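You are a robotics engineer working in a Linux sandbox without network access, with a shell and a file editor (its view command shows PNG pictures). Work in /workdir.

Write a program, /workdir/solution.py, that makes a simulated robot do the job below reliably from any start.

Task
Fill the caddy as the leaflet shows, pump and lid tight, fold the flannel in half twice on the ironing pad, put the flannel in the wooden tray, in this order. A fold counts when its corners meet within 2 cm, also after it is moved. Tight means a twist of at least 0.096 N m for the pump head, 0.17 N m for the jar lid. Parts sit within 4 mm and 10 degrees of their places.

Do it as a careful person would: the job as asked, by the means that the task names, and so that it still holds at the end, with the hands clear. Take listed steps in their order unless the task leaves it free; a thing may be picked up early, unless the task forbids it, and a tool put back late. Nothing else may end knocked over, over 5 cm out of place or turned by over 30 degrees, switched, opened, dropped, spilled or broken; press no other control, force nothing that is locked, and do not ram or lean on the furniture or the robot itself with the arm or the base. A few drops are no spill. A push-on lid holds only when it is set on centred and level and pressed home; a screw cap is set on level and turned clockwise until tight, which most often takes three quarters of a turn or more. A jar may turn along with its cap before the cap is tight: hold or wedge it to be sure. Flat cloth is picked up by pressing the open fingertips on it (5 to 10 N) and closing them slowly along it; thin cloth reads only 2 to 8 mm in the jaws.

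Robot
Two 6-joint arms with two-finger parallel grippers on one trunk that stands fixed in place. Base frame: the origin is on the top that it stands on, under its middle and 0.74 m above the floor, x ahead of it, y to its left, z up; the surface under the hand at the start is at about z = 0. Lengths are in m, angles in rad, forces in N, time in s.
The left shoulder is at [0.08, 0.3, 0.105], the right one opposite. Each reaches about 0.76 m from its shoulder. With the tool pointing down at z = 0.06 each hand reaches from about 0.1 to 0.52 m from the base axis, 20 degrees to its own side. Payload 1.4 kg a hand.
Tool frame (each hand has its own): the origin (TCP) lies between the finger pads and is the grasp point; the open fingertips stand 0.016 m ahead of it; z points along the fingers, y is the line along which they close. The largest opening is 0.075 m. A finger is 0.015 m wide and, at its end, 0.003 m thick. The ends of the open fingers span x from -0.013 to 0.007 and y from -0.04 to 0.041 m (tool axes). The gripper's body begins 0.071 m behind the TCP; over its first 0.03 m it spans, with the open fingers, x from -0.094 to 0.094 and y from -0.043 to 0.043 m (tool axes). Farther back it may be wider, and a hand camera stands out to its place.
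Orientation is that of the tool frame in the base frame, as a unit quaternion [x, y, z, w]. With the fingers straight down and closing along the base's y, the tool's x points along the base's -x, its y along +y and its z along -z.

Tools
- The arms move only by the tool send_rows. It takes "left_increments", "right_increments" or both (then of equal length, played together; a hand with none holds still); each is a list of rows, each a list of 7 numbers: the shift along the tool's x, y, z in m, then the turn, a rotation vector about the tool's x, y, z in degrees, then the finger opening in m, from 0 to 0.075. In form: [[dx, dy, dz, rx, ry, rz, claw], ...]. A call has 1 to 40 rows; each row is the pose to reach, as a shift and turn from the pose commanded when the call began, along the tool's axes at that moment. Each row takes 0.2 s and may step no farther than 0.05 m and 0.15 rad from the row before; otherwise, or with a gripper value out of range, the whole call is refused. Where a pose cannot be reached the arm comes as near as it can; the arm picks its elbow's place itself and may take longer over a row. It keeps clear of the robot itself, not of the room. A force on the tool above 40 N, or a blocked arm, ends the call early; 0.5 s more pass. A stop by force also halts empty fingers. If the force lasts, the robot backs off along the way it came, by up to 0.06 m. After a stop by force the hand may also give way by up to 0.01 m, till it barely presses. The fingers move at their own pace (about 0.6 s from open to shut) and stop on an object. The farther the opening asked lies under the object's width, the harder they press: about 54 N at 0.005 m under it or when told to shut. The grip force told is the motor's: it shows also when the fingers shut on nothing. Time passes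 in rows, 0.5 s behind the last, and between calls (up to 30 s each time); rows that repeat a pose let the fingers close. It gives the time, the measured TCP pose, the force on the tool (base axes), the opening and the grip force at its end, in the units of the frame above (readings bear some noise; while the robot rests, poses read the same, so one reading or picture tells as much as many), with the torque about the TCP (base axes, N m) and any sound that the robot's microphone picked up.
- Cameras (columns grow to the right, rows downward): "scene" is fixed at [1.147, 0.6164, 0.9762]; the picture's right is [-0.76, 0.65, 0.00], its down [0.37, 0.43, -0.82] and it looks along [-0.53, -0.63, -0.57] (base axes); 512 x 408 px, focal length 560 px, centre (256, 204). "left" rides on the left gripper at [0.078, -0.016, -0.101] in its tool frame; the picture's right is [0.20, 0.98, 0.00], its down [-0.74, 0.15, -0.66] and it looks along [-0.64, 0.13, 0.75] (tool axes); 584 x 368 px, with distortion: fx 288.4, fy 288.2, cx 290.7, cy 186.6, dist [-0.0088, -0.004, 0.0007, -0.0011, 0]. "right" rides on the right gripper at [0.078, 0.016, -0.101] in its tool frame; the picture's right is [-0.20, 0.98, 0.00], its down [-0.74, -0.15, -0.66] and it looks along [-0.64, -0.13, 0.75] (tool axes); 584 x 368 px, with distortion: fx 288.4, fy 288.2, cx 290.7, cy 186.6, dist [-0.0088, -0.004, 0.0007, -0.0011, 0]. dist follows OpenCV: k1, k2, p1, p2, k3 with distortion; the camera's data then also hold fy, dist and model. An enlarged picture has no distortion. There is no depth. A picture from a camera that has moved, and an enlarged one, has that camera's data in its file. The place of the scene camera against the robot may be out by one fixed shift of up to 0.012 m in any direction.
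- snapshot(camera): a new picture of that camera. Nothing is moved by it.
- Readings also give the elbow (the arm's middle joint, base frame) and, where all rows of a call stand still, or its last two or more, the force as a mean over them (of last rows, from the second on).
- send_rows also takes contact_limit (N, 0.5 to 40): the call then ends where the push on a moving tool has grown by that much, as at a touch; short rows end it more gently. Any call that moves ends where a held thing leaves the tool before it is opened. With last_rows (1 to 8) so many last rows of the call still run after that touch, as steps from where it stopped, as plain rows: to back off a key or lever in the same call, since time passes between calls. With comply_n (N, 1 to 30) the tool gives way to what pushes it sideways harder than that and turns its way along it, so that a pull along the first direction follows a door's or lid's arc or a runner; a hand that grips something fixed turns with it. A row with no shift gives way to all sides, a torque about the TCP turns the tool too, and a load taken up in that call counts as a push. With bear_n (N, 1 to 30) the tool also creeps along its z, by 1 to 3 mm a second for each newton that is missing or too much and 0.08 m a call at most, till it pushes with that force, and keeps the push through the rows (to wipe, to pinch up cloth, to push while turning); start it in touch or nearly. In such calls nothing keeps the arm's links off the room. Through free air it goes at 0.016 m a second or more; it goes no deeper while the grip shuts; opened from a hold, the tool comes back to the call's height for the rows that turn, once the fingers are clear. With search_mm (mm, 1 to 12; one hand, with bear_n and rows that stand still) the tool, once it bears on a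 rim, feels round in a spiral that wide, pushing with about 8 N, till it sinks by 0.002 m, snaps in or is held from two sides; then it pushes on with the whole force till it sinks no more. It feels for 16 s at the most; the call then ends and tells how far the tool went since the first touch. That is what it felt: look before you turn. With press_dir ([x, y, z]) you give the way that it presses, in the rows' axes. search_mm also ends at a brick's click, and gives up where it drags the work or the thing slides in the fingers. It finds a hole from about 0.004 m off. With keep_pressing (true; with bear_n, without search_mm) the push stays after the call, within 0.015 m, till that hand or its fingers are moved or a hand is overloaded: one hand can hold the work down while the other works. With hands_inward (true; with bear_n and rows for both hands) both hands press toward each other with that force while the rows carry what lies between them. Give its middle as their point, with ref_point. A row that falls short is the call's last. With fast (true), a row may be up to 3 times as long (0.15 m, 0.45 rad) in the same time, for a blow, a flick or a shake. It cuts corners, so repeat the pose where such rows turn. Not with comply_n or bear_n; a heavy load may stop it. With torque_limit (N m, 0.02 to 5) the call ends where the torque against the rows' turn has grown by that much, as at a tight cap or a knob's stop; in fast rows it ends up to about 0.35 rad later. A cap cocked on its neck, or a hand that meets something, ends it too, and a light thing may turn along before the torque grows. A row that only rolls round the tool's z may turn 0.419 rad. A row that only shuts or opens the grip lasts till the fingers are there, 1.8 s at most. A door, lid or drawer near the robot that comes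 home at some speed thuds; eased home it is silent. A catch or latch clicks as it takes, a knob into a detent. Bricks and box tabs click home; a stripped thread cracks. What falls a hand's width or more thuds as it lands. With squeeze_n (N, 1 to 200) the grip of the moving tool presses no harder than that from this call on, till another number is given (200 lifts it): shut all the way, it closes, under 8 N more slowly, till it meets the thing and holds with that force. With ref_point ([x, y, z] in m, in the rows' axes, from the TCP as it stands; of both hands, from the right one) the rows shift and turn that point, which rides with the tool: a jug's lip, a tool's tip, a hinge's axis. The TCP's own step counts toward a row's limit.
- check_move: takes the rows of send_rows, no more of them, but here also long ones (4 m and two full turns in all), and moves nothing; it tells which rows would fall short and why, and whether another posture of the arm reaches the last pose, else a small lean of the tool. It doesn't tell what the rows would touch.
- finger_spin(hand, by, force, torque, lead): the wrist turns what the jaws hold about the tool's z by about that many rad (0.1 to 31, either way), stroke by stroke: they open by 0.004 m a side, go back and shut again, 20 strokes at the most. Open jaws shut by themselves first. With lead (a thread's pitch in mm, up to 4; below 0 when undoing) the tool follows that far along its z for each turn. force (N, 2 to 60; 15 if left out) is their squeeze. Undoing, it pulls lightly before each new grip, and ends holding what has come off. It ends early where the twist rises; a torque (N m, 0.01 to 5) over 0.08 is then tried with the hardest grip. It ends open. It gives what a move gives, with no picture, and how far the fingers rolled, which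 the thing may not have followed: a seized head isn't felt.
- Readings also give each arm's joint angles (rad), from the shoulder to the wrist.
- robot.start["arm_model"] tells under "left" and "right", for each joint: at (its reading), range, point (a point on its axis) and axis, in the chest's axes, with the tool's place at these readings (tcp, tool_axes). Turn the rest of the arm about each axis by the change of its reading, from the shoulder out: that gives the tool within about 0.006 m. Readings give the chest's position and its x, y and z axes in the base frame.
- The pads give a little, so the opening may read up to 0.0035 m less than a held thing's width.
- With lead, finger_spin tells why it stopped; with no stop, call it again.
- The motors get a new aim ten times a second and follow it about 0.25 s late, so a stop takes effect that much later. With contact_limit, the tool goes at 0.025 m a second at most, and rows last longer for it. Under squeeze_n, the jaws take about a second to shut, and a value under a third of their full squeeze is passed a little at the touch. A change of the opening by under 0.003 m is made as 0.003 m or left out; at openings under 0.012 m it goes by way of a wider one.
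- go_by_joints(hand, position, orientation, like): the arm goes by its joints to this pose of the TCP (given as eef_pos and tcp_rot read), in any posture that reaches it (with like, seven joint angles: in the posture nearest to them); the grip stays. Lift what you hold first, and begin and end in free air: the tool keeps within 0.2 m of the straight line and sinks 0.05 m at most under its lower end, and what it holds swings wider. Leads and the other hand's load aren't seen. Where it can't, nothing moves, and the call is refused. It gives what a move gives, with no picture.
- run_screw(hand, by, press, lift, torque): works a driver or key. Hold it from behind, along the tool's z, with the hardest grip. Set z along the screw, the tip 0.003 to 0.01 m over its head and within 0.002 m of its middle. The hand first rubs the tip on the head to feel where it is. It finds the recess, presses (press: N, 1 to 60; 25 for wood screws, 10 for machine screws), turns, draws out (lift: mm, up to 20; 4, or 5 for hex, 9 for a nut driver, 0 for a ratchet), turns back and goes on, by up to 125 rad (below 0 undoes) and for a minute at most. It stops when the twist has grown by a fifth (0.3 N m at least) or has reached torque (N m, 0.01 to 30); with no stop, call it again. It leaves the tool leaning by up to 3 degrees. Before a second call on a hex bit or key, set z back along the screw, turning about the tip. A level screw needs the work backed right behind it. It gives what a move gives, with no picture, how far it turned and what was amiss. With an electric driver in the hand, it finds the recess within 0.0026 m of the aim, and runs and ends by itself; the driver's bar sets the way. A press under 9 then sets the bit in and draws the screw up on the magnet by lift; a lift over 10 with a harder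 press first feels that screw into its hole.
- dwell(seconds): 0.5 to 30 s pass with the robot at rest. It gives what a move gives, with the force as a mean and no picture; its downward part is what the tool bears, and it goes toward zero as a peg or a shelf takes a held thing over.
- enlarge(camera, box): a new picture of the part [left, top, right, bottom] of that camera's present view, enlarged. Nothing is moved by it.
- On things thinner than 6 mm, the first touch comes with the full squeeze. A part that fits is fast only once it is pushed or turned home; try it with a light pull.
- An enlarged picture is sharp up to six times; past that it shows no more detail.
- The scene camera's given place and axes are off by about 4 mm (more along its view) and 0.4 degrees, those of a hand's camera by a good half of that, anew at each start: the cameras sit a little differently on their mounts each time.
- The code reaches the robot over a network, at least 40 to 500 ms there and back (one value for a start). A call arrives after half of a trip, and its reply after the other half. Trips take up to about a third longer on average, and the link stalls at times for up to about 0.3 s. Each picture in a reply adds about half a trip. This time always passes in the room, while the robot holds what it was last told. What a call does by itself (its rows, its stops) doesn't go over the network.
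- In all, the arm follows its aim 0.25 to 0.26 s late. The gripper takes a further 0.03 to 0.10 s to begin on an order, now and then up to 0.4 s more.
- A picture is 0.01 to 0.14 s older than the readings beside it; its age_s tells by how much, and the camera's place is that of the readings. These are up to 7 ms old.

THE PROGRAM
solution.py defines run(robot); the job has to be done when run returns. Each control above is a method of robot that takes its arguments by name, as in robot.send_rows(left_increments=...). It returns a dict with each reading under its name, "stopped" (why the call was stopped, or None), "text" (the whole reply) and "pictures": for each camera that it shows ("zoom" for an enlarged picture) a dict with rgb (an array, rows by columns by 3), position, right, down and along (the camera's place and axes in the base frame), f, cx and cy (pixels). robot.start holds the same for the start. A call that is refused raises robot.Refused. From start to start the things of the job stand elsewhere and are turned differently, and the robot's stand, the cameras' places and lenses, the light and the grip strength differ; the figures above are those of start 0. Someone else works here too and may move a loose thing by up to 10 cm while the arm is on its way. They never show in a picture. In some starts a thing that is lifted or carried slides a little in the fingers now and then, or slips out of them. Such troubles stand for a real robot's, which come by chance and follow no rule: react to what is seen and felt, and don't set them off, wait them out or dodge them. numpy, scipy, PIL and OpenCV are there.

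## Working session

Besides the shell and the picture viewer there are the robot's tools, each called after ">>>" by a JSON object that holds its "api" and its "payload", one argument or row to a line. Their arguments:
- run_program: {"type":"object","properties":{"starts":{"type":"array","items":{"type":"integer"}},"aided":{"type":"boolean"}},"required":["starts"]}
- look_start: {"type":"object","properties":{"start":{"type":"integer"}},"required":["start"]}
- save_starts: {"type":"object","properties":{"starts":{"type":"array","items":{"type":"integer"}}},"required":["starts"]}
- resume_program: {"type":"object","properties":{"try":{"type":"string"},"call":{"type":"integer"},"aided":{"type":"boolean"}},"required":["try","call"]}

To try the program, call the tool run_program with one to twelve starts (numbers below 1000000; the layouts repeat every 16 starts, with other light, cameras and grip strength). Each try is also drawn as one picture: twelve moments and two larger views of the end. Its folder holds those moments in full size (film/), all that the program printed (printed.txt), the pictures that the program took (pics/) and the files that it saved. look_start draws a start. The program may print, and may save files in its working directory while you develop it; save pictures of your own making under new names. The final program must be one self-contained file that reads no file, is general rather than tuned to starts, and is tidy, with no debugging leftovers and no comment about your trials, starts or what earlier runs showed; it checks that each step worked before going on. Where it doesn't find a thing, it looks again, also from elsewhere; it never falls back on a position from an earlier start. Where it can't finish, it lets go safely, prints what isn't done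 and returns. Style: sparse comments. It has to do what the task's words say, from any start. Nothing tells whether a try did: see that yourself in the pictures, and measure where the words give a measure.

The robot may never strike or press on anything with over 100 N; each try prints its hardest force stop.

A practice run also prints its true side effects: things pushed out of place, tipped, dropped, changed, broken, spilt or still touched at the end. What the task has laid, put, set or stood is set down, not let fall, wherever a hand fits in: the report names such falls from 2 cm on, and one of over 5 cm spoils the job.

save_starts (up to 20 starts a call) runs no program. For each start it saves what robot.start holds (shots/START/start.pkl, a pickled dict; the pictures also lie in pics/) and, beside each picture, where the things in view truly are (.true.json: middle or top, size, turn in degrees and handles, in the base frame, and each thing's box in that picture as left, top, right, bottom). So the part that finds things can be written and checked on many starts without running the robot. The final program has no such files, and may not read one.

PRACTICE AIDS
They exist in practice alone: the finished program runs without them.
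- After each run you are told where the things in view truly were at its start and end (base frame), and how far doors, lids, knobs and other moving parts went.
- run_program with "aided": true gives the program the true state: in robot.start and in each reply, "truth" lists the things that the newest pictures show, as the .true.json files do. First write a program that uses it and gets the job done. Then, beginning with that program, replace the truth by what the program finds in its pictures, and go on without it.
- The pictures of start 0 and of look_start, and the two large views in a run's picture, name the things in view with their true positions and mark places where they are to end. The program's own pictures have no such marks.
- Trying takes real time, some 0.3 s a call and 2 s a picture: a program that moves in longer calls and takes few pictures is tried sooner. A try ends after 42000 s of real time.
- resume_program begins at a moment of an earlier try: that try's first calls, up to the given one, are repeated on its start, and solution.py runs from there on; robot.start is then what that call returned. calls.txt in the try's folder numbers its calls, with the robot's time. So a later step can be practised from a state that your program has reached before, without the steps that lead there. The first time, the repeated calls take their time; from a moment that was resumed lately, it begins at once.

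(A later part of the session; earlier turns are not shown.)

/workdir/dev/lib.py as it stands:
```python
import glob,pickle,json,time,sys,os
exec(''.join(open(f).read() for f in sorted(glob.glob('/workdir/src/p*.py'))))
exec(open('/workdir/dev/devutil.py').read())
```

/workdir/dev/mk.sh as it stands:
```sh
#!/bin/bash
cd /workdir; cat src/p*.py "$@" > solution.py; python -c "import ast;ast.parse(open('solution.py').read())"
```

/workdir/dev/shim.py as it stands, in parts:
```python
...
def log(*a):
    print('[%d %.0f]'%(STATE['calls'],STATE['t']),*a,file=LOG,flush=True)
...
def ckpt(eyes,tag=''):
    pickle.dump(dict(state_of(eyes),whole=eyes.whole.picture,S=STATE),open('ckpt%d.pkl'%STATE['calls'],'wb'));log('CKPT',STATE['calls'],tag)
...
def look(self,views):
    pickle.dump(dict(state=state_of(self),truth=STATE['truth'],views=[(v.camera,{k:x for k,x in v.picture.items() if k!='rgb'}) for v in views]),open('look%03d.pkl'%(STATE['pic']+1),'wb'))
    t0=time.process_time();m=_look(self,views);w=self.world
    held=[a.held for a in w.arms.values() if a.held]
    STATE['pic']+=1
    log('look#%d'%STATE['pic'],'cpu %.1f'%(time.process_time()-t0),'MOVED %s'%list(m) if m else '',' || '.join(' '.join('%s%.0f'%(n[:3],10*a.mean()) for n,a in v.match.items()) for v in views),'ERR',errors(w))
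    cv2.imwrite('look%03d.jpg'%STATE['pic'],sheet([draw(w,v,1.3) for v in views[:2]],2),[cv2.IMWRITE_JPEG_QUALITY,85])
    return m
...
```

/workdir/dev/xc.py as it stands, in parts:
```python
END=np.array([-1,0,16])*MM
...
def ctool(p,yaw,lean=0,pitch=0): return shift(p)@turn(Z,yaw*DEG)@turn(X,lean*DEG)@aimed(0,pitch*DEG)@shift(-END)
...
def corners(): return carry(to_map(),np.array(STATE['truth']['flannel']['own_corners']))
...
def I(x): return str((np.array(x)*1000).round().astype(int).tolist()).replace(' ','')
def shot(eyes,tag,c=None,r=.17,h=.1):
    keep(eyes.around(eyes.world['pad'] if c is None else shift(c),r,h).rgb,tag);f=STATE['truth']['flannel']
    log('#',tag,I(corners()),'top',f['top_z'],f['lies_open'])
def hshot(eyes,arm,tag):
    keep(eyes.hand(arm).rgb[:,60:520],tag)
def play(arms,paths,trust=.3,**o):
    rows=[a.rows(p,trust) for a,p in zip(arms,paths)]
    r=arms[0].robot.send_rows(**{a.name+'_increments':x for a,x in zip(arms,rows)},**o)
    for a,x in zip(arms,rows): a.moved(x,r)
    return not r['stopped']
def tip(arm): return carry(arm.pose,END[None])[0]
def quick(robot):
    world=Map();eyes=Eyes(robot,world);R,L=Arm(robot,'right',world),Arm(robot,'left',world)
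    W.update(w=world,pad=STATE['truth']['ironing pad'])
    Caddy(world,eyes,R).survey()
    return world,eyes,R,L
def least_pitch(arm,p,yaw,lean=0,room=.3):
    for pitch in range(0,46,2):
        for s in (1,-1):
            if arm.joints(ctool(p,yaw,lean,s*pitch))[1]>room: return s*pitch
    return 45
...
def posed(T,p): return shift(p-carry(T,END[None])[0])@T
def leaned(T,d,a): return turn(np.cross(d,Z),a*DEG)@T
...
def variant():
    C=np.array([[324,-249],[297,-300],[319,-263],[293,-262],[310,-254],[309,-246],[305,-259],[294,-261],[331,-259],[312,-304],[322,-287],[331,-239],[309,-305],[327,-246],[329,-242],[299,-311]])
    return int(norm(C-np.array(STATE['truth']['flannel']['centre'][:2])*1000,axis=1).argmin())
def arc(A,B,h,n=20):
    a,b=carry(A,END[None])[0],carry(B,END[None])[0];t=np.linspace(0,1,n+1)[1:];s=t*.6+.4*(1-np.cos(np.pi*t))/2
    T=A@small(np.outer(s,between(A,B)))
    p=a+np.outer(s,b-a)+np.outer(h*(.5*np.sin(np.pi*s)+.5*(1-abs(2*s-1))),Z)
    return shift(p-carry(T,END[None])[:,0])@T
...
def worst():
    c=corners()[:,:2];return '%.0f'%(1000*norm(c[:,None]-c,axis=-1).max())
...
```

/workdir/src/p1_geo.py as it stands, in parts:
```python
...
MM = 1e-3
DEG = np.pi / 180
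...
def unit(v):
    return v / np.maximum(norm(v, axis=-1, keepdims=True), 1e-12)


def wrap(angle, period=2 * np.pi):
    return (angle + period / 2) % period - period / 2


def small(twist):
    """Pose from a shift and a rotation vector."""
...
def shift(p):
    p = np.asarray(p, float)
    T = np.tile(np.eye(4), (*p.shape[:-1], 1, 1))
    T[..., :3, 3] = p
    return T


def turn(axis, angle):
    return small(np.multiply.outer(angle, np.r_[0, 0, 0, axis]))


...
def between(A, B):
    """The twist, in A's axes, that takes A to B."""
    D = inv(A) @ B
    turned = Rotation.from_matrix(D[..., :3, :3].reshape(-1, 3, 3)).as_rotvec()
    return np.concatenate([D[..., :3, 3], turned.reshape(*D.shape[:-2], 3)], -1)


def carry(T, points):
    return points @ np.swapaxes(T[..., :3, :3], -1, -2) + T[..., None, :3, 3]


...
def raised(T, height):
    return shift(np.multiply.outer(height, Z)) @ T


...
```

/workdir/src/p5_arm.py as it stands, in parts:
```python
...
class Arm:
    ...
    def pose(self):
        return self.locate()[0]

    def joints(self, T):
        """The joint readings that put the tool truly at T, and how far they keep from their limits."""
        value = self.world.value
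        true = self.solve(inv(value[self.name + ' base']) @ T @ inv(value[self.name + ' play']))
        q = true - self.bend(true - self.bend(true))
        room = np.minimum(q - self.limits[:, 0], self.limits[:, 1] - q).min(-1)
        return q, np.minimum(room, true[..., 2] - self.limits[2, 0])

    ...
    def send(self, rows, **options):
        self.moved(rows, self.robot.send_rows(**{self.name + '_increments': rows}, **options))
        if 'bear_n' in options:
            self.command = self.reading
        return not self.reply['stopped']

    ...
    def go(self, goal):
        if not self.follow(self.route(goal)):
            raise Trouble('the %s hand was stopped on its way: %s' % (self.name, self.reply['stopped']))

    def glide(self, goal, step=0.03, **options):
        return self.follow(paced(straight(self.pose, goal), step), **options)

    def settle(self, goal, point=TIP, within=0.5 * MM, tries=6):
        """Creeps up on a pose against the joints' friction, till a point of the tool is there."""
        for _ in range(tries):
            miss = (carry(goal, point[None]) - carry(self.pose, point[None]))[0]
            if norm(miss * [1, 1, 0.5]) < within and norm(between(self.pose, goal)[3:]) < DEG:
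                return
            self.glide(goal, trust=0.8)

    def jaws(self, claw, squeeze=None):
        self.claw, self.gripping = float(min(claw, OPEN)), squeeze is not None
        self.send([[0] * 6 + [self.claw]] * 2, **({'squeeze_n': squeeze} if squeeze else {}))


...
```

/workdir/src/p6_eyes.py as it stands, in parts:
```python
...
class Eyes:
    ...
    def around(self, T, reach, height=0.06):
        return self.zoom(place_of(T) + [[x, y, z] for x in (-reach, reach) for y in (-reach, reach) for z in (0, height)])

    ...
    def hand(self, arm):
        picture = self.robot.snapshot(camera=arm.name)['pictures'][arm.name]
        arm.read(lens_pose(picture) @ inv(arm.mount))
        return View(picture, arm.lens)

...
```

View /workdir/dev/v.png

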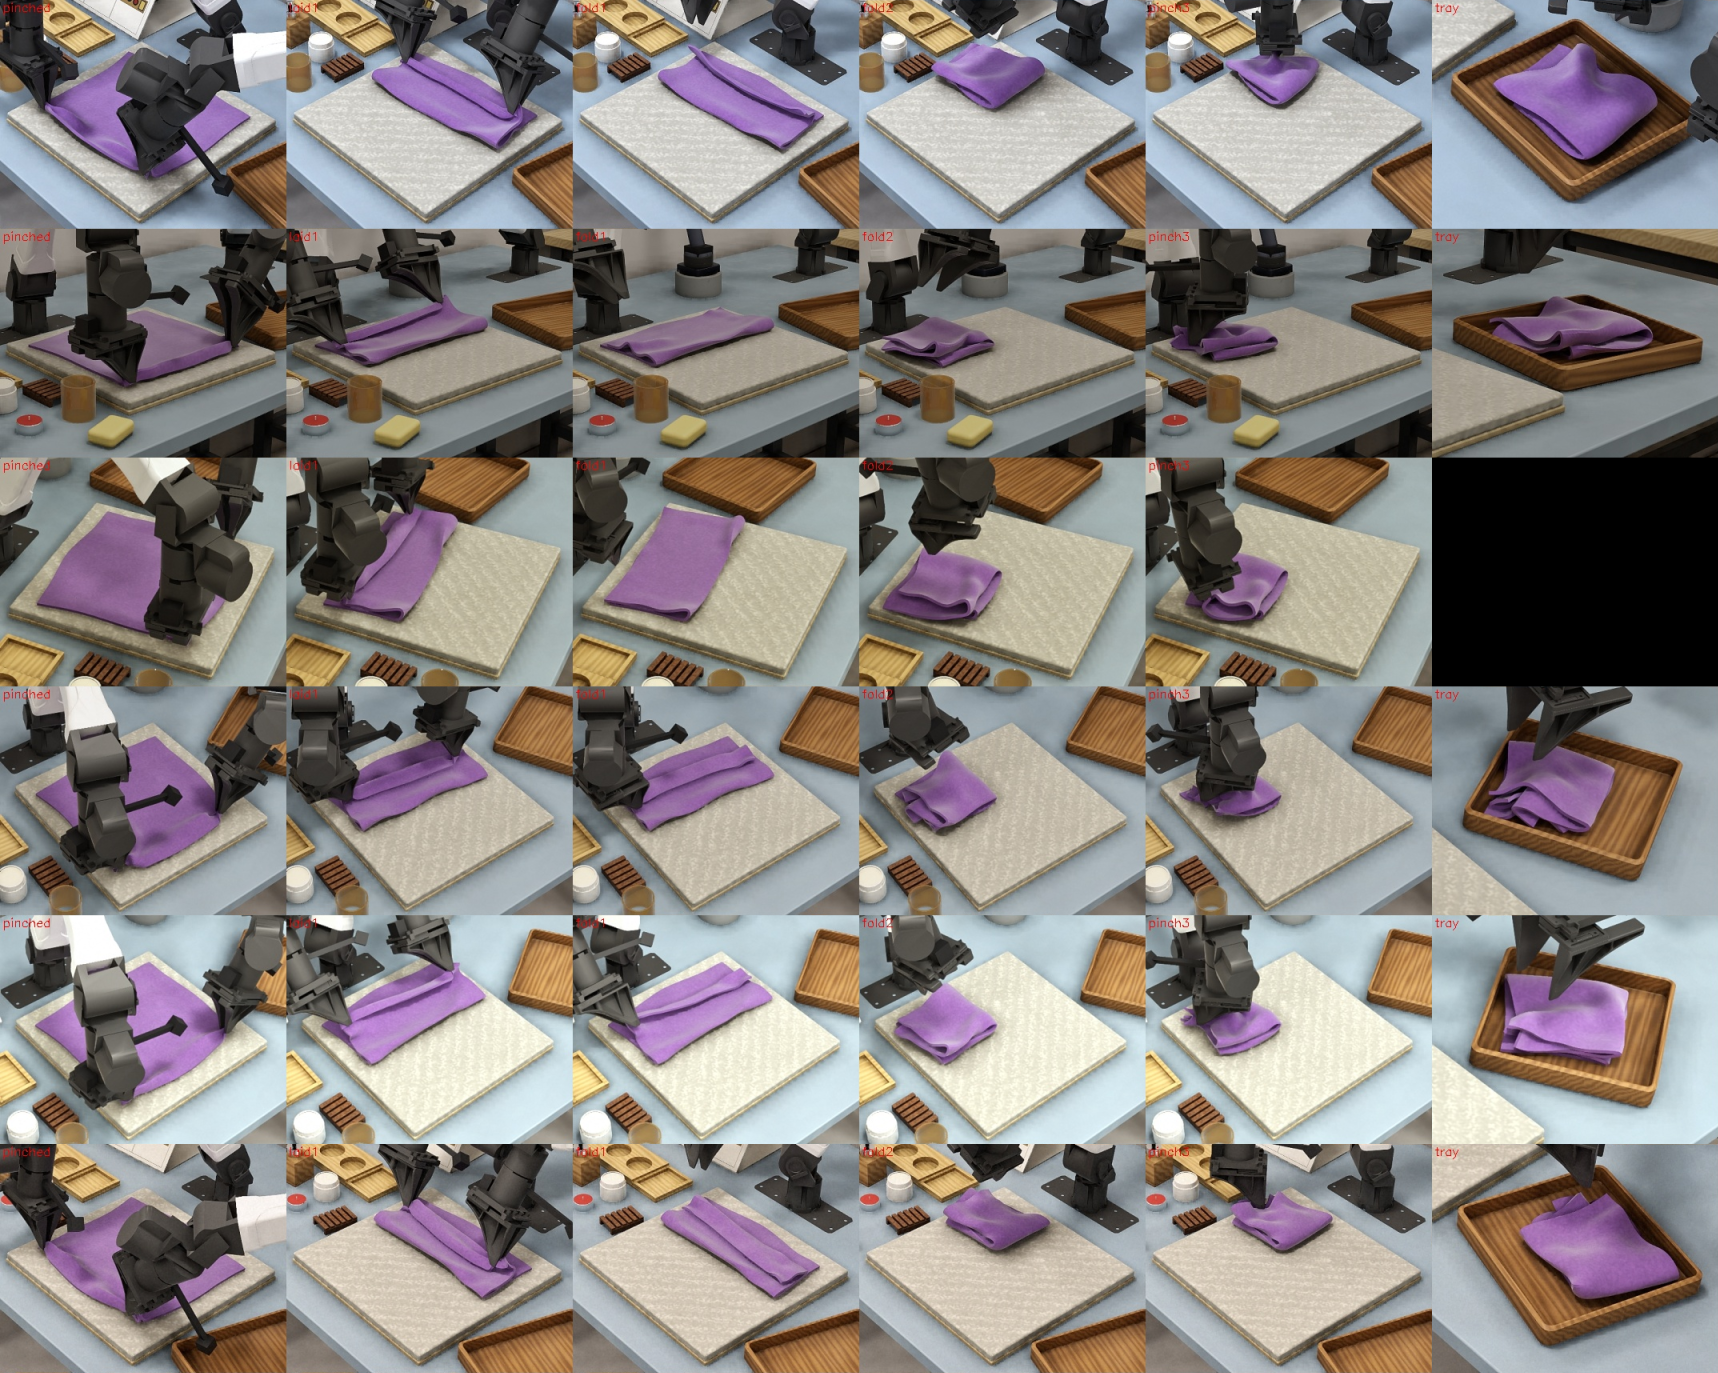

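```bash
cd /workdir; cat >> dev/xc.py <<'E'
def tips(T): return carry(T,END[None])[...,0,:]
def swung(arm,P,angles):
    p=tips(P);ax=unit(np.cross(p-arm.foot,Z))*angles[...,None]
    return shift(p)@small(np.concatenate([0*ax,ax],-1))@shift(-p)@P
def in_reach(arm,P,room=.2):
    A=np.arange(0,52,2)*DEG
    need=A[np.argmax(np.minimum(arm.joints(swung(arm,P,A[:,None]+np.zeros(len(P))))[1],room)-.02*A[:,None],0)]
    s=np.r_[0,np.cumsum(norm(np.diff(tips(P),axis=0),axis=1))]
    return swung(arm,P,(need-4*abs(s[:,None]-s)).max(1))
def dense(keys,n=30):
    out=[]
    for A,B in zip(keys,keys[1:]):
        t=np.linspace(0,1,n+1)[1:,None];T=A@small(t*between(A,B));out.append(shift(tips(A)+t*(tips(B)-tips(A))-tips(T))@T)
    return np.vstack(out)
def move(arms,keys,step=.015,trust=.3,**o):
    P=[]
    for a,k in zip(arms,keys):
        p=in_reach(a,dense([a.pose]+list(k)));P.append(np.vstack([a.pose[None],dense([a.pose,p[0]],10),p]))
    d=np.max([np.maximum(norm(between(p[:-1],p[1:])[:,:3],axis=1)/step,norm(between(p[:-1],p[1:])[:,3:],axis=1)/.085) for p in P],0)
    g=np.r_[0,np.cumsum(d)];n=int(g[-1])+1;idx=np.minimum(np.searchsorted(g,g[-1]*np.arange(1,n+1)/n),len(g)-1)
    for i in range(0,n,40):
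        if not play(arms,[p[idx[i:i+40]] for p in P],trust*(i==0),**o): log('@ STOP',arms[0].reply['stopped'][:90]);return False
    return True
def both_settle(arms,goals,n=2):
    for _ in range(n):
        if max(norm(tips(g)-tip(a)) for a,g in zip(arms,goals))<1.5*MM: break
        move(arms,[[posed(a.pose,tips(g))] for a,g in zip(arms,goals)],trust=.9)
def level_tool(arm,p,d):
    "closing along d, level, least pitch"
    b=np.arctan2(*(p-arm.foot)[1::-1]);yaw=wrap(np.arctan2(d[1],d[0])-np.pi/2-b,np.pi)+b
    return ctool(p,yaw/DEG,0,least_pitch(arm,p,yaw/DEG))
def grab(eyes,arm,p,d,w,force=7,lean=0,stay=0,need=1.5,look=True):
    for k in range(3):
        T=posed(leaned(level_tool(arm,p,d),d,lean),p);arm.claw=w;arm.gripping=False
        if not k:
            arm.go(raised(T,.04))
            if look: eyes.look([eyes.hand(arm),eyes.around(eyes.world['pad'],.19)])
        arm.glide(raised(T,.007),8*MM);arm.settle(raised(T,.006),END,.7*MM,2)
        pd=lambda:(-arm.command[2,:3]).tolist()
        arm.send([[0]*6+[w]]*8,bear_n=force,press_dir=pd(),squeeze_n=40)
        a=tip(arm);arm.claw=0;arm.gripping=True
        for j in range(5):
            e=arm.command[:3,:3].T@d*stay/2;w0=arm.width;claws=[x for x in np.arange(w0-.008,.013,-.008)]+[0,0,0]
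            if arm.send([(e*(w0-max(x-.008,.006))+e/max(norm(e),1e-9)*.004).tolist()+[0,0,0,x] for x in claws],bear_n=force,press_dir=pd()): break
        log('@',arm.name,'at',I(a-p),'drift',I(tip(arm)-a),'w %.1f'%(arm.width*1000))
        if arm.width>need*MM: return True
        arm.jaws(w);arm.glide(raised(arm.pose,.025));arm.command=arm.reading
def open_up(arms,w,way):
    for a in arms: a.claw=w;a.gripping=False
    T0=[a.pose for a in arms];play(arms,[[T]*3 for T in T0],0)
    move(arms,[[shift(s)@T for s in W_] for T,W_ in zip(T0,way)],.012)
E
cat > dev/x5.py <<'E'
def rel1(u,v):
    c=corners();return I([[(c[i]-c[j])@u,(c[i]-c[j])@v,(c[i]-c[j])[2]] for i,j in((3,0),(2,1))])
def fold1(eyes,R,L,kind,rot,allow):
    c=corners();c[:,2]=.025
    u=unit(c[0]-c[3]+c[1]-c[2]);v=np.cross(Z,u);A=(R,L);S=(1,-1);h=[]
    for a,s,i in zip(A,S,(3,2)):
        c=corners();c[:,2]=.025;d=unit(u+s*v)
        if kind=='cross': grab(eyes,a,c[i]+.026*d,unit(u-s*v),.066,6)
        else: grab(eyes,a,c[i]+.038*d,d,.066,7,stay=1)
    shot(eyes,'pinched %s %d'%(kind,rot));c=corners();c[:,2]=.036
    h=[.282-(c[j]-tip(a))@u for a,j in zip(A,(0,1))];gap=(.282-(tip(L)-tip(R))@v)/2;log('@ held',I(h),I(gap))
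    move(A,[[shift(.012*u+.02*Z+s*.003*v)@a.pose] for a,s in zip(A,S)],.012)
    for a in A: a.command=a.reading
    keys=[];goals=[]
    for a,s,j,hh in zip(A,S,(0,1),h):
        q=c[j]-(hh+allow)*u+s*(gap+allow*max(-rot,0)/90)*v;p=tip(a);T=a.pose;k=[]
        base=ctool(p,np.degrees(np.arctan2(-T[0,1],T[1,1])))
        for t,z,sl in ((.15,.045,.003),(.35,.085,.006),(.55,.095,.008),(.75,.065,.007),(.92,.02,.003),(1,0,0)):
            e=p+t*(q-p)+s*sl*v;e[2]=q[2]+z;k.append(posed(turn(Z,s*rot*DEG*min(t/.9,1))@base,e))
        keys.append(k);goals.append(k[-1])
    move(A,keys,.018);both_settle(A,goals)
    log('@ tips',I([tip(a)-tips(g) for a,g in zip(A,goals)]),I([R.width,L.width]));shot(eyes,'laid1');hshot(eyes,R,'R')
    open_up(A,.045,[[.02*Z+.006*(u-s*v),.06*Z+.006*(u-s*v)] for s in S]);L.go(ctool([.25,.3,.12],0));shot(eyes,'fold1');ckpt(eyes)
    log('@ FOLD1',rel1(u,v));return u,v
def nudge(eyes,R,u,v,i,by,force):
    c=corners();s=1 if i==3 else -1;p=(c[i]+c[3-i])/2-.04*u+s*.04*v;p[2]=.033
    T=level_tool(R,p,v);R.claw=0;R.gripping=False;R.go(raised(T,.03));R.glide(raised(T,.006),8*MM)
    pd=lambda:(-R.command[2,:3]).tolist()
    R.send([[0]*7]*6,bear_n=force,press_dir=pd());a=tip(R);e=R.command[:3,:3].T@by
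    R.send([(e*min(t/5,1)).tolist()+[0]*4 for t in range(1,7)],bear_n=force,press_dir=pd());b=tip(R)
    R.glide(raised(R.pose,.04),.012);R.command=R.reading;shot(eyes,'nudge');k=corners()
    B=np.array([u,v]);log('@ NUDGE f%d z%.0f'%(force,a[2]*1000),I(B@(b-a)),'top',I(B@(k[i]-c[i])),'under',I(B@(k[3-i]-c[3-i])),'now',rel1(u,v))
def fold2(eyes,R,off,w=.07,lean=20,extra=0):
    c=corners();c[:,2]=.031;u=unit(np.cross(c[1]-c[0],Z));v=np.cross(Z,u);a=c[1]
    grab(eyes,R,a-off*u-(w/2-.005)*v,-v,w,9,4,stay=1);shot(eyes,'pinch2')
    c=corners();c[:,2]=.042;b=c[0]
    held=.282-(tip(R)-b)@v;log('@ held',I([held,(tip(R)-a)@u]));q=b-off*u+(held+extra)*v
    move((R,),[[shift(-.02*v+.025*Z)@R.pose]],.012);R.command=R.reading
    B=posed(leaned(level_tool(R,q,v),-v,lean),q)
    move((R,),[arc(R.pose,B,.07,6)]);both_settle((R,),[B]);log('@ tip',I(tip(R)-q),I(R.width))
    open_up((R,),.04,[[.03*Z-.012*v,.07*Z-.012*v]]);shot(eyes,'fold2');log('@ FOLD2',rel2(u,v),worst());ckpt(eyes)
    return u,v
def rel2(u,v):
    c=corners();return I([[(c[i]-c[0])@u,(c[i]-c[0])@v,(c[i]-c[0])[2]] for i in (3,2,1)])
def experiment(robot):
    world,eyes,R,L=quick(robot);V=variant()
    u,v=fold1(eyes,R,L,*[('cross',-90,.012),('cross',-45,.012),('cross',0,.008),('cross',60,0),('diag',-90,0),('diag',0,0)][V%6])
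    f=(2,5)[V//6]
    nudge(eyes,R,u,v,3,.02*u,f);nudge(eyes,R,u,v,3,-.015*v,f);nudge(eyes,R,u,v,2,-.015*u,f)
    fold2(eyes,R,.055)
E
dev/mk.sh dev/devutil.py dev/shim.py dev/xc.py dev/x5.py; cat dev/t6.py | head -40
```

```text
exec(open('/workdir/dev/lib.py').read())
def truemap(st):
    s=pickle.load(open(f'shots/{st}/start.pkl','rb'))
    w=Map();E=Eyes(Fake(s),w)
    R=Arm(Fake(s),'right',w);L=Arm(Fake(s),'left',w)
    P=truth_poses(json.load(open(f'shots/{st}/pics/000_scene.true.json'))['things'])
    for n,T in P.items(): w.set(n,T,ON_TABLE)
    w.put('pump',P['pump'],ON_TABLE,'block')
    return w,E,R,L
show=lambda x:'m%.0f p%.0f y%.0f s%d'%(x.merit*1000,x.pitch/DEG,np.degrees(np.arctan2(-x.tool[0,1],x.tool[1,1])),x.side)
def tele(R,T):
    R.read(R.frames(R.joints(T)[0])[-1])
def route(R,T):
    t0=time.time()
    try: p=R.route(T)
    except Trouble:
        load=carry(R.world.value[R.held],SHAPES[R.held].skin) if R.held else None
        p=[];print('FAIL',R.clearance(np.array([R.pose,T]),R.width,load=load),R.q,R.joints(T))
    tele(R,T);return '%d(%.1fs)'%(len(p),time.time()-t0)
if __name__=='__main__':
  for st in map(int,sys.argv[1:]):
    w,E,R,L=truemap(st);C=Caddy(w,E,R);t0=time.time()
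    print('start',st,place_of(w['caddy']),place_of(w['leaflet']) if 'leaflet' in w.things else None,[route(R,T) for T in C.vantages()])
    for n,p in PARTS.items():
        if n not in w.things: print(n,'missing');w.set(n,seat_of(n),ON_TABLE,p.base);continue
        while 1:
            a,spot=C.plan(n);R.claw=R.width=a.width;r1=route(R,shift(APPROACH*a.way)@a.tool)
            tele(R,a.tool);w.put(n,w[n],ON_TABLE,'right');R.held=n;tele(R,raised(a.tool,.058 if n=='pump' else .02))
            S=C.seat(n) if spot is None else spot
            b=C.leaving(n,S,a.pitch,a.side);r2=route(R,raised(b.tool,(p.depth+16)*MM));tele(R,b.tool);w.put(n,w[n],ON_TABLE,p.base if spot is None else None);R.held=None
            tele(R,shift(APPROACH*b.way)@b.tool)
            print('  %-8s'%n,show(a),'->',show(b),'' if spot is None else place_of(spot),r1,r2)
            if spot is None: break
    print(time.time()-t0)
```

```bash
cd /workdir; ls; ls src dev; wc -l src/*.py dev/*.py; cat dev/mk.sh; cat dev/res.sh
```

```text
dev
pics
runs
shots
solution.py
src
start0
dev:
a.png
all_right.png
all_scene.png
b.png
base0.py
c.png
cam3.npy
devutil.py
e1.py
e2.py
e3.py
e4.py
e5.py
fit_0.pkl
fit_2.pkl
fit_3.pkl
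fit_8.pkl
fit_9.pkl
g2.py
grid.py
kin.py
last.sh
lib.py
m1.py
m2.py
m3.py
m4.py
m5.py
m6.py
m7.py
m8.py
meas.py
mk.sh
o1.txt
o2.txt
plot.py
res.sh
s.jpg
sh.py
sheet.py
shim.py
sub.py
t.png
t1.py
t2.py
t3.py
t4.py
t5.py
t6.py
t7.py
t8.py
v.png
v1.png
vis0.py
x1.py
x2.py
x3.py
x4.py
x5.py
xc.py

src:
p1_geo.py
p2_shapes.py
p3_view.py
p4_map.py
p5_arm.py
p6_eyes.py
p7_job.py
   107 src/p1_geo.py
   233 src/p2_shapes.py
   114 src/p3_view.py
   224 src/p4_map.py
   257 src/p5_arm.py
   157 src/p6_eyes.py
   252 src/p7_job.py
    71 dev/base0.py
    48 dev/devutil.py
     9 dev/e1.py
    30 dev/e2.py
    31 dev/e3.py
    20 dev/e4.py
    19 dev/e5.py
     7 dev/g2.py
     6 dev/grid.py
    26 dev/kin.py
     3 dev/lib.py
    25 dev/m1.py
    10 dev/m2.py
    29 dev/m3.py
    20 dev/m4.py
    21 dev/m5.py
    25 dev/m6.py
    18 dev/m7.py
    36 dev/m8.py
    17 dev/meas.py
    14 dev/plot.py
     9 dev/sh.py
    17 dev/sheet.py
    72 dev/shim.py
     8 dev/sub.py
    28 dev/t1.py
    24 dev/t2.py
    26 dev/t3.py
    18 dev/t4.py
    19 dev/t5.py
    34 dev/t6.py
    14 dev/t7.py
    17 dev/t8.py
   218 dev/vis0.py
    24 dev/x1.py
    31 dev/x2.py
    24 dev/x3.py
    46 dev/x4.py
    50 dev/x5.py
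   146 dev/xc.py
  2654 total
#!/bin/bash
cd /workdir; cat src/p*.py "$@" > solution.py; python -c "import ast;ast.parse(open('solution.py').read())"
#!/bin/bash
cd /workdir; date; for d in $(ls -d runs/$1_* | sort -t t -k3 -n); do echo "${d##*start} $(grep -E "@ ($2)|Trace|Error|Trouble" $d/log.txt | sed 's/^[^@]*@//' | tr '\n' ' ')"; done
```

```bash
cd /workdir; cat dev/xc.py; cat dev/x5.py
```

```text
END=np.array([-1,0,16])*MM
SHOTS=[];W={}
def ctool(p,yaw,lean=0,pitch=0): return shift(p)@turn(Z,yaw*DEG)@turn(X,lean*DEG)@aimed(0,pitch*DEG)@shift(-END)
def to_map():
    w=W['w'];t=W['pad'];T=shift(np.r_[t['top'][:2],0]);P=w['pad']
    return shift(place_of(P)*[1,1,0])@turn(Z,wrap(yaw_of(P)-t['yaw']*DEG,np.pi/2))@inv(T)
def corners(): return carry(to_map(),np.array(STATE['truth']['flannel']['own_corners']))
def keep(rgb,tag):
    im=cv2.resize(rgb[:,:,::-1],(358,286),interpolation=cv2.INTER_AREA);cv2.putText(im,tag,(3,14),0,0.5,(0,0,255),1);SHOTS.append(im)
    cv2.imwrite('shots.jpg',sheet(SHOTS,4))
def I(x): return str((np.array(x)*1000).round().astype(int).tolist()).replace(' ','')
def shot(eyes,tag,c=None,r=.17,h=.1):
    keep(eyes.around(eyes.world['pad'] if c is None else shift(c),r,h).rgb,tag);f=STATE['truth']['flannel']
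    log('#',tag,I(corners()),'top',f['top_z'],f['lies_open'])
def hshot(eyes,arm,tag):
    keep(eyes.hand(arm).rgb[:,60:520],tag)
def play(arms,paths,trust=.3,**o):
    rows=[a.rows(p,trust) for a,p in zip(arms,paths)]
    r=arms[0].robot.send_rows(**{a.name+'_increments':x for a,x in zip(arms,rows)},**o)
    for a,x in zip(arms,rows): a.moved(x,r)
    return not r['stopped']
def tip(arm): return carry(arm.pose,END[None])[0]
def quick(robot):
    world=Map();eyes=Eyes(robot,world);R,L=Arm(robot,'right',world),Arm(robot,'left',world)
    W.update(w=world,pad=STATE['truth']['ironing pad'])
    Caddy(world,eyes,R).survey()
    return world,eyes,R,L
def least_pitch(arm,p,yaw,lean=0,room=.3):
    for pitch in range(0,46,2):
        for s in (1,-1):
            if arm.joints(ctool(p,yaw,lean,s*pitch))[1]>room: return s*pitch
    return 45
def reach(arm,T,room=.15):
    p=carry(T,END[None])[0];ax=unit(np.cross(p-arm.foot,Z))
    C=shift(p)@turn(ax,np.arange(0,50,.5)*DEG)@shift(-p)@T;r=arm.joints(C)[1]
    return C[np.argmax(np.minimum(r,room))]
def posed(T,p): return shift(p-carry(T,END[None])[0])@T
def leaned(T,d,a): return turn(np.cross(d,Z),a*DEG)@T
def yaw_for(arm,p,d):
    b=np.arctan2(*(p-arm.foot)[1::-1]);yaw=wrap(np.arctan2(d[1],d[0])-np.pi/2-b,np.pi)+b
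    if abs(d[0])>.8: yaw=wrap(yaw+np.pi/2,np.pi)-np.pi/2
    return yaw/DEG
def pinch(eyes,arm,p,d,w,force=7,lean=0,need=1.5,stay=0):
    yaw=yaw_for(arm,p,d);s=np.sign(turn(Z,yaw*DEG)[:3,1]@d)
    for k in range(3):
        T=ctool(p,yaw,s*lean,least_pitch(arm,p,yaw,s*lean))
        arm.claw=w;arm.gripping=False
        if not k: arm.go(raised(T,.04));eyes.look([eyes.hand(arm),eyes.around(eyes.world['pad'],.19)])
        arm.glide(raised(T,.007),8*MM);arm.settle(raised(T,.006),END,.7*MM,2)
        pd=lambda:(-arm.command[2,:3]).tolist()
        arm.send([[0]*6+[w]]*8,bear_n=force,press_dir=pd(),squeeze_n=40)
        a=tip(arm);arm.claw=0;arm.gripping=True;slope=arm.pose[2,1]*w*s
        for j in range(5):
            e=arm.command[:3,:3].T@d*stay/2;w0=arm.width;claws=[x for x in np.arange(w0-.011,.013,-.011)]+[0,0,0]
            if arm.send([(e*(w0-max(x,.006))).tolist()+[0,0,0,x] for x in claws],bear_n=force,press_dir=pd()): break
        log('@',arm.name,'at',I(a-p),'slope',I(slope),'drift',I(tip(arm)-a),'w %.1f'%(arm.width*1000))
        if arm.width>need*MM: return
        arm.jaws(w);arm.glide(raised(arm.pose,.025));arm.command=arm.reading
def through(arms,goals,step=.015):
    "goals: per arm list of poses"
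    paths=[[] for a in arms];prev=[a.pose for a in arms]
    for G in zip(*goals):
        n=max(int(max(norm(carry(g,END[None])-carry(p,END[None]))/step,norm(between(p,g)[3:])/.07))+1 for p,g in zip(prev,G))
        for a,P,p,g in zip(arms,paths,prev,G):
            e0,e1=carry(p,END[None])[0],carry(g,END[None])[0]
            P+=[reach(a,posed(p@small(t*between(p,g)),e0+t*(e1-e0))) for t in np.linspace(0,1,n+1)[1:]]
        prev=G
    return play(arms,paths)
def lift(arms,h=.035):
    through(arms,[[raised(a.pose,h)] for a in arms],.012)
    for a in arms: a.command=a.reading
def drop(arms,d,w=.035):
    for a in arms: a.claw=w;a.gripping=False
    play(arms,[[a.pose]*3 for a in arms])
    through(arms,[[shift(-.03*a.pose[:3,2]+.01*Z)@a.pose,shift(-.03*a.pose[:3,2]+.05*Z)@a.pose] for a in arms],.012)
def variant():
    C=np.array([[324,-249],[297,-300],[319,-263],[293,-262],[310,-254],[309,-246],[305,-259],[294,-261],[331,-259],[312,-304],[322,-287],[331,-239],[309,-305],[327,-246],[329,-242],[299,-311]])
    return int(norm(C-np.array(STATE['truth']['flannel']['centre'][:2])*1000,axis=1).argmin())
def arc(A,B,h,n=20):
    a,b=carry(A,END[None])[0],carry(B,END[None])[0];t=np.linspace(0,1,n+1)[1:];s=t*.6+.4*(1-np.cos(np.pi*t))/2
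    T=A@small(np.outer(s,between(A,B)))
    p=a+np.outer(s,b-a)+np.outer(h*(.5*np.sin(np.pi*s)+.5*(1-abs(2*s-1))),Z)
    return shift(p-carry(T,END[None])[:,0])@T
def rise(arms,d,w=.04,n=5):
    for a in arms: a.claw=w;a.gripping=False
    play(arms,[[a.pose]*3 for a in arms])
    play(arms,[[reach(a,shift(k*(.012*Z+.003*d))@a.pose) for k in range(1,n+1)] for a in arms])
def worst():
    c=corners()[:,:2];return '%.0f'%(1000*norm(c[:,None]-c,axis=-1).max())
def spreadof(u):
    c=corners();v=np.cross(Z,u);return I([[(k-c[3])@u,(k-c[3])@v,k[2]-.025] for k in c[:3]])
def letgo(arms,d,w,fwd,up,keep=0):
    for a in arms: a.claw=w;a.gripping=False
    T0=[a.pose for a in arms]
    play(arms,[[T]*2+[reach(a,shift(t*(fwd*d+up*Z))@T) for t in (.2,.4,.6,.8,1)]+[reach(a,shift(fwd*d+(up+h)*Z)@T) for h in (.015,.035,.055)] for a,T in zip(arms,T0)],0)
def tips(T): return carry(T,END[None])[...,0,:]
def swung(arm,P,angles):
    p=tips(P);ax=unit(np.cross(p-arm.foot,Z))*angles[...,None]
    return shift(p)@small(np.concatenate([0*ax,ax],-1))@shift(-p)@P
def in_reach(arm,P,room=.2):
    A=np.arange(0,52,2)*DEG
    need=A[np.argmax(np.minimum(arm.joints(swung(arm,P,A[:,None]+np.zeros(len(P))))[1],room)-.02*A[:,None],0)]
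    s=np.r_[0,np.cumsum(norm(np.diff(tips(P),axis=0),axis=1))]
    return swung(arm,P,(need-4*abs(s[:,None]-s)).max(1))
def dense(keys,n=30):
    out=[]
    for A,B in zip(keys,keys[1:]):
        t=np.linspace(0,1,n+1)[1:,None];T=A@small(t*between(A,B));out.append(shift(tips(A)+t*(tips(B)-tips(A))-tips(T))@T)
    return np.vstack(out)
def move(arms,keys,step=.015,trust=.3,**o):
    P=[]
    for a,k in zip(arms,keys):
        p=in_reach(a,dense([a.pose]+list(k)));P.append(np.vstack([a.pose[None],dense([a.pose,p[0]],10),p]))
    d=np.max([np.maximum(norm(between(p[:-1],p[1:])[:,:3],axis=1)/step,norm(between(p[:-1],p[1:])[:,3:],axis=1)/.085) for p in P],0)
    g=np.r_[0,np.cumsum(d)];n=int(g[-1])+1;idx=np.minimum(np.searchsorted(g,g[-1]*np.arange(1,n+1)/n),len(g)-1)
    for i in range(0,n,40):
        if not play(arms,[p[idx[i:i+40]] for p in P],trust*(i==0),**o): log('@ STOP',arms[0].reply['stopped'][:90]);return False
    return True
def both_settle(arms,goals,n=2):
    for _ in range(n):
        if max(norm(tips(g)-tip(a)) for a,g in zip(arms,goals))<1.5*MM: break
        move(arms,[[posed(a.pose,tips(g))] for a,g in zip(arms,goals)],trust=.9)
def level_tool(arm,p,d):
    "closing along d, level, least pitch"
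    b=np.arctan2(*(p-arm.foot)[1::-1]);yaw=wrap(np.arctan2(d[1],d[0])-np.pi/2-b,np.pi)+b
    return ctool(p,yaw/DEG,0,least_pitch(arm,p,yaw/DEG))
def grab(eyes,arm,p,d,w,force=7,lean=0,stay=0,need=1.5,look=True):
    for k in range(3):
        T=posed(leaned(level_tool(arm,p,d),d,lean),p);arm.claw=w;arm.gripping=False
        if not k:
            arm.go(raised(T,.04))
            if look: eyes.look([eyes.hand(arm),eyes.around(eyes.world['pad'],.19)])
        arm.glide(raised(T,.007),8*MM);arm.settle(raised(T,.006),END,.7*MM,2)
        pd=lambda:(-arm.command[2,:3]).tolist()
        arm.send([[0]*6+[w]]*8,bear_n=force,press_dir=pd(),squeeze_n=40)
        a=tip(arm);arm.claw=0;arm.gripping=True
        for j in range(5):
            e=arm.command[:3,:3].T@d*stay/2;w0=arm.width;claws=[x for x in np.arange(w0-.008,.013,-.008)]+[0,0,0]
            if arm.send([(e*(w0-max(x-.008,.006))+e/max(norm(e),1e-9)*.004).tolist()+[0,0,0,x] for x in claws],bear_n=force,press_dir=pd()): break
        log('@',arm.name,'at',I(a-p),'drift',I(tip(arm)-a),'w %.1f'%(arm.width*1000))
        if arm.width>need*MM: return True
        arm.jaws(w);arm.glide(raised(arm.pose,.025));arm.command=arm.reading
def open_up(arms,w,way):
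    for a in arms: a.claw=w;a.gripping=False
    T0=[a.pose for a in arms];play(arms,[[T]*3 for T in T0],0)
    move(arms,[[shift(s)@T for s in W_] for T,W_ in zip(T0,way)],.012)
def rel1(u,v):
    c=corners();return I([[(c[i]-c[j])@u,(c[i]-c[j])@v,(c[i]-c[j])[2]] for i,j in((3,0),(2,1))])
def fold1(eyes,R,L,kind,rot,allow):
    c=corners();c[:,2]=.025
    u=unit(c[0]-c[3]+c[1]-c[2]);v=np.cross(Z,u);A=(R,L);S=(1,-1);h=[]
    for a,s,i in zip(A,S,(3,2)):
        c=corners();c[:,2]=.025;d=unit(u+s*v)
        if kind=='cross': grab(eyes,a,c[i]+.026*d,unit(u-s*v),.066,6)
        else: grab(eyes,a,c[i]+.038*d,d,.066,7,stay=1)
    shot(eyes,'pinched %s %d'%(kind,rot));c=corners();c[:,2]=.036
    h=[.282-(c[j]-tip(a))@u for a,j in zip(A,(0,1))];gap=(.282-(tip(L)-tip(R))@v)/2;log('@ held',I(h),I(gap))
    move(A,[[shift(.012*u+.02*Z+s*.003*v)@a.pose] for a,s in zip(A,S)],.012)
    for a in A: a.command=a.reading
    keys=[];goals=[]
    for a,s,j,hh in zip(A,S,(0,1),h):
        q=c[j]-(hh+allow)*u+s*(gap+allow*max(-rot,0)/90)*v;p=tip(a);T=a.pose;k=[]
        base=ctool(p,np.degrees(np.arctan2(-T[0,1],T[1,1])))
        for t,z,sl in ((.15,.045,.003),(.35,.085,.006),(.55,.095,.008),(.75,.065,.007),(.92,.02,.003),(1,0,0)):
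            e=p+t*(q-p)+s*sl*v;e[2]=q[2]+z;k.append(posed(turn(Z,s*rot*DEG*min(t/.9,1))@base,e))
        keys.append(k);goals.append(k[-1])
    move(A,keys,.018);both_settle(A,goals)
    log('@ tips',I([tip(a)-tips(g) for a,g in zip(A,goals)]),I([R.width,L.width]));shot(eyes,'laid1');hshot(eyes,R,'R')
    open_up(A,.045,[[.02*Z+.006*(u-s*v),.06*Z+.006*(u-s*v)] for s in S]);L.go(ctool([.25,.3,.12],0));shot(eyes,'fold1');ckpt(eyes)
    log('@ FOLD1',rel1(u,v));return u,v
def nudge(eyes,R,u,v,i,by,force):
    c=corners();s=1 if i==3 else -1;p=(c[i]+c[3-i])/2-.04*u+s*.04*v;p[2]=.033
    T=level_tool(R,p,v);R.claw=0;R.gripping=False;R.go(raised(T,.03));R.glide(raised(T,.006),8*MM)
    pd=lambda:(-R.command[2,:3]).tolist()
    R.send([[0]*7]*6,bear_n=force,press_dir=pd());a=tip(R);e=R.command[:3,:3].T@by
    R.send([(e*min(t/5,1)).tolist()+[0]*4 for t in range(1,7)],bear_n=force,press_dir=pd());b=tip(R)
    R.glide(raised(R.pose,.04),.012);R.command=R.reading;shot(eyes,'nudge');k=corners()
    B=np.array([u,v]);log('@ NUDGE f%d z%.0f'%(force,a[2]*1000),I(B@(b-a)),'top',I(B@(k[i]-c[i])),'under',I(B@(k[3-i]-c[3-i])),'now',rel1(u,v))
def fold2(eyes,R,off,w=.07,lean=20,extra=0):
    c=corners();c[:,2]=.031;u=unit(np.cross(c[1]-c[0],Z));v=np.cross(Z,u);a=c[1]
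    grab(eyes,R,a-off*u-(w/2-.005)*v,-v,w,9,4,stay=1);shot(eyes,'pinch2')
    c=corners();c[:,2]=.042;b=c[0]
    held=.282-(tip(R)-b)@v;log('@ held',I([held,(tip(R)-a)@u]));q=b-off*u+(held+extra)*v
    move((R,),[[shift(-.02*v+.025*Z)@R.pose]],.012);R.command=R.reading
    B=posed(leaned(level_tool(R,q,v),-v,lean),q)
    move((R,),[arc(R.pose,B,.07,6)]);both_settle((R,),[B]);log('@ tip',I(tip(R)-q),I(R.width))
    open_up((R,),.04,[[.03*Z-.012*v,.07*Z-.012*v]]);shot(eyes,'fold2');log('@ FOLD2',rel2(u,v),worst());ckpt(eyes)
    return u,v
def rel2(u,v):
    c=corners();return I([[(c[i]-c[0])@u,(c[i]-c[0])@v,(c[i]-c[0])[2]] for i in (3,2,1)])
def experiment(robot):
    world,eyes,R,L=quick(robot);V=variant()
    u,v=fold1(eyes,R,L,*[('cross',-90,.012),('cross',-45,.012),('cross',0,.008),('cross',60,0),('diag',-90,0),('diag',0,0)][V%6])
    f=(2,5)[V//6]
    nudge(eyes,R,u,v,3,.02*u,f);nudge(eyes,R,u,v,3,-.015*v,f);nudge(eyes,R,u,v,2,-.015*u,f)
    fold2(eyes,R,.055)
```

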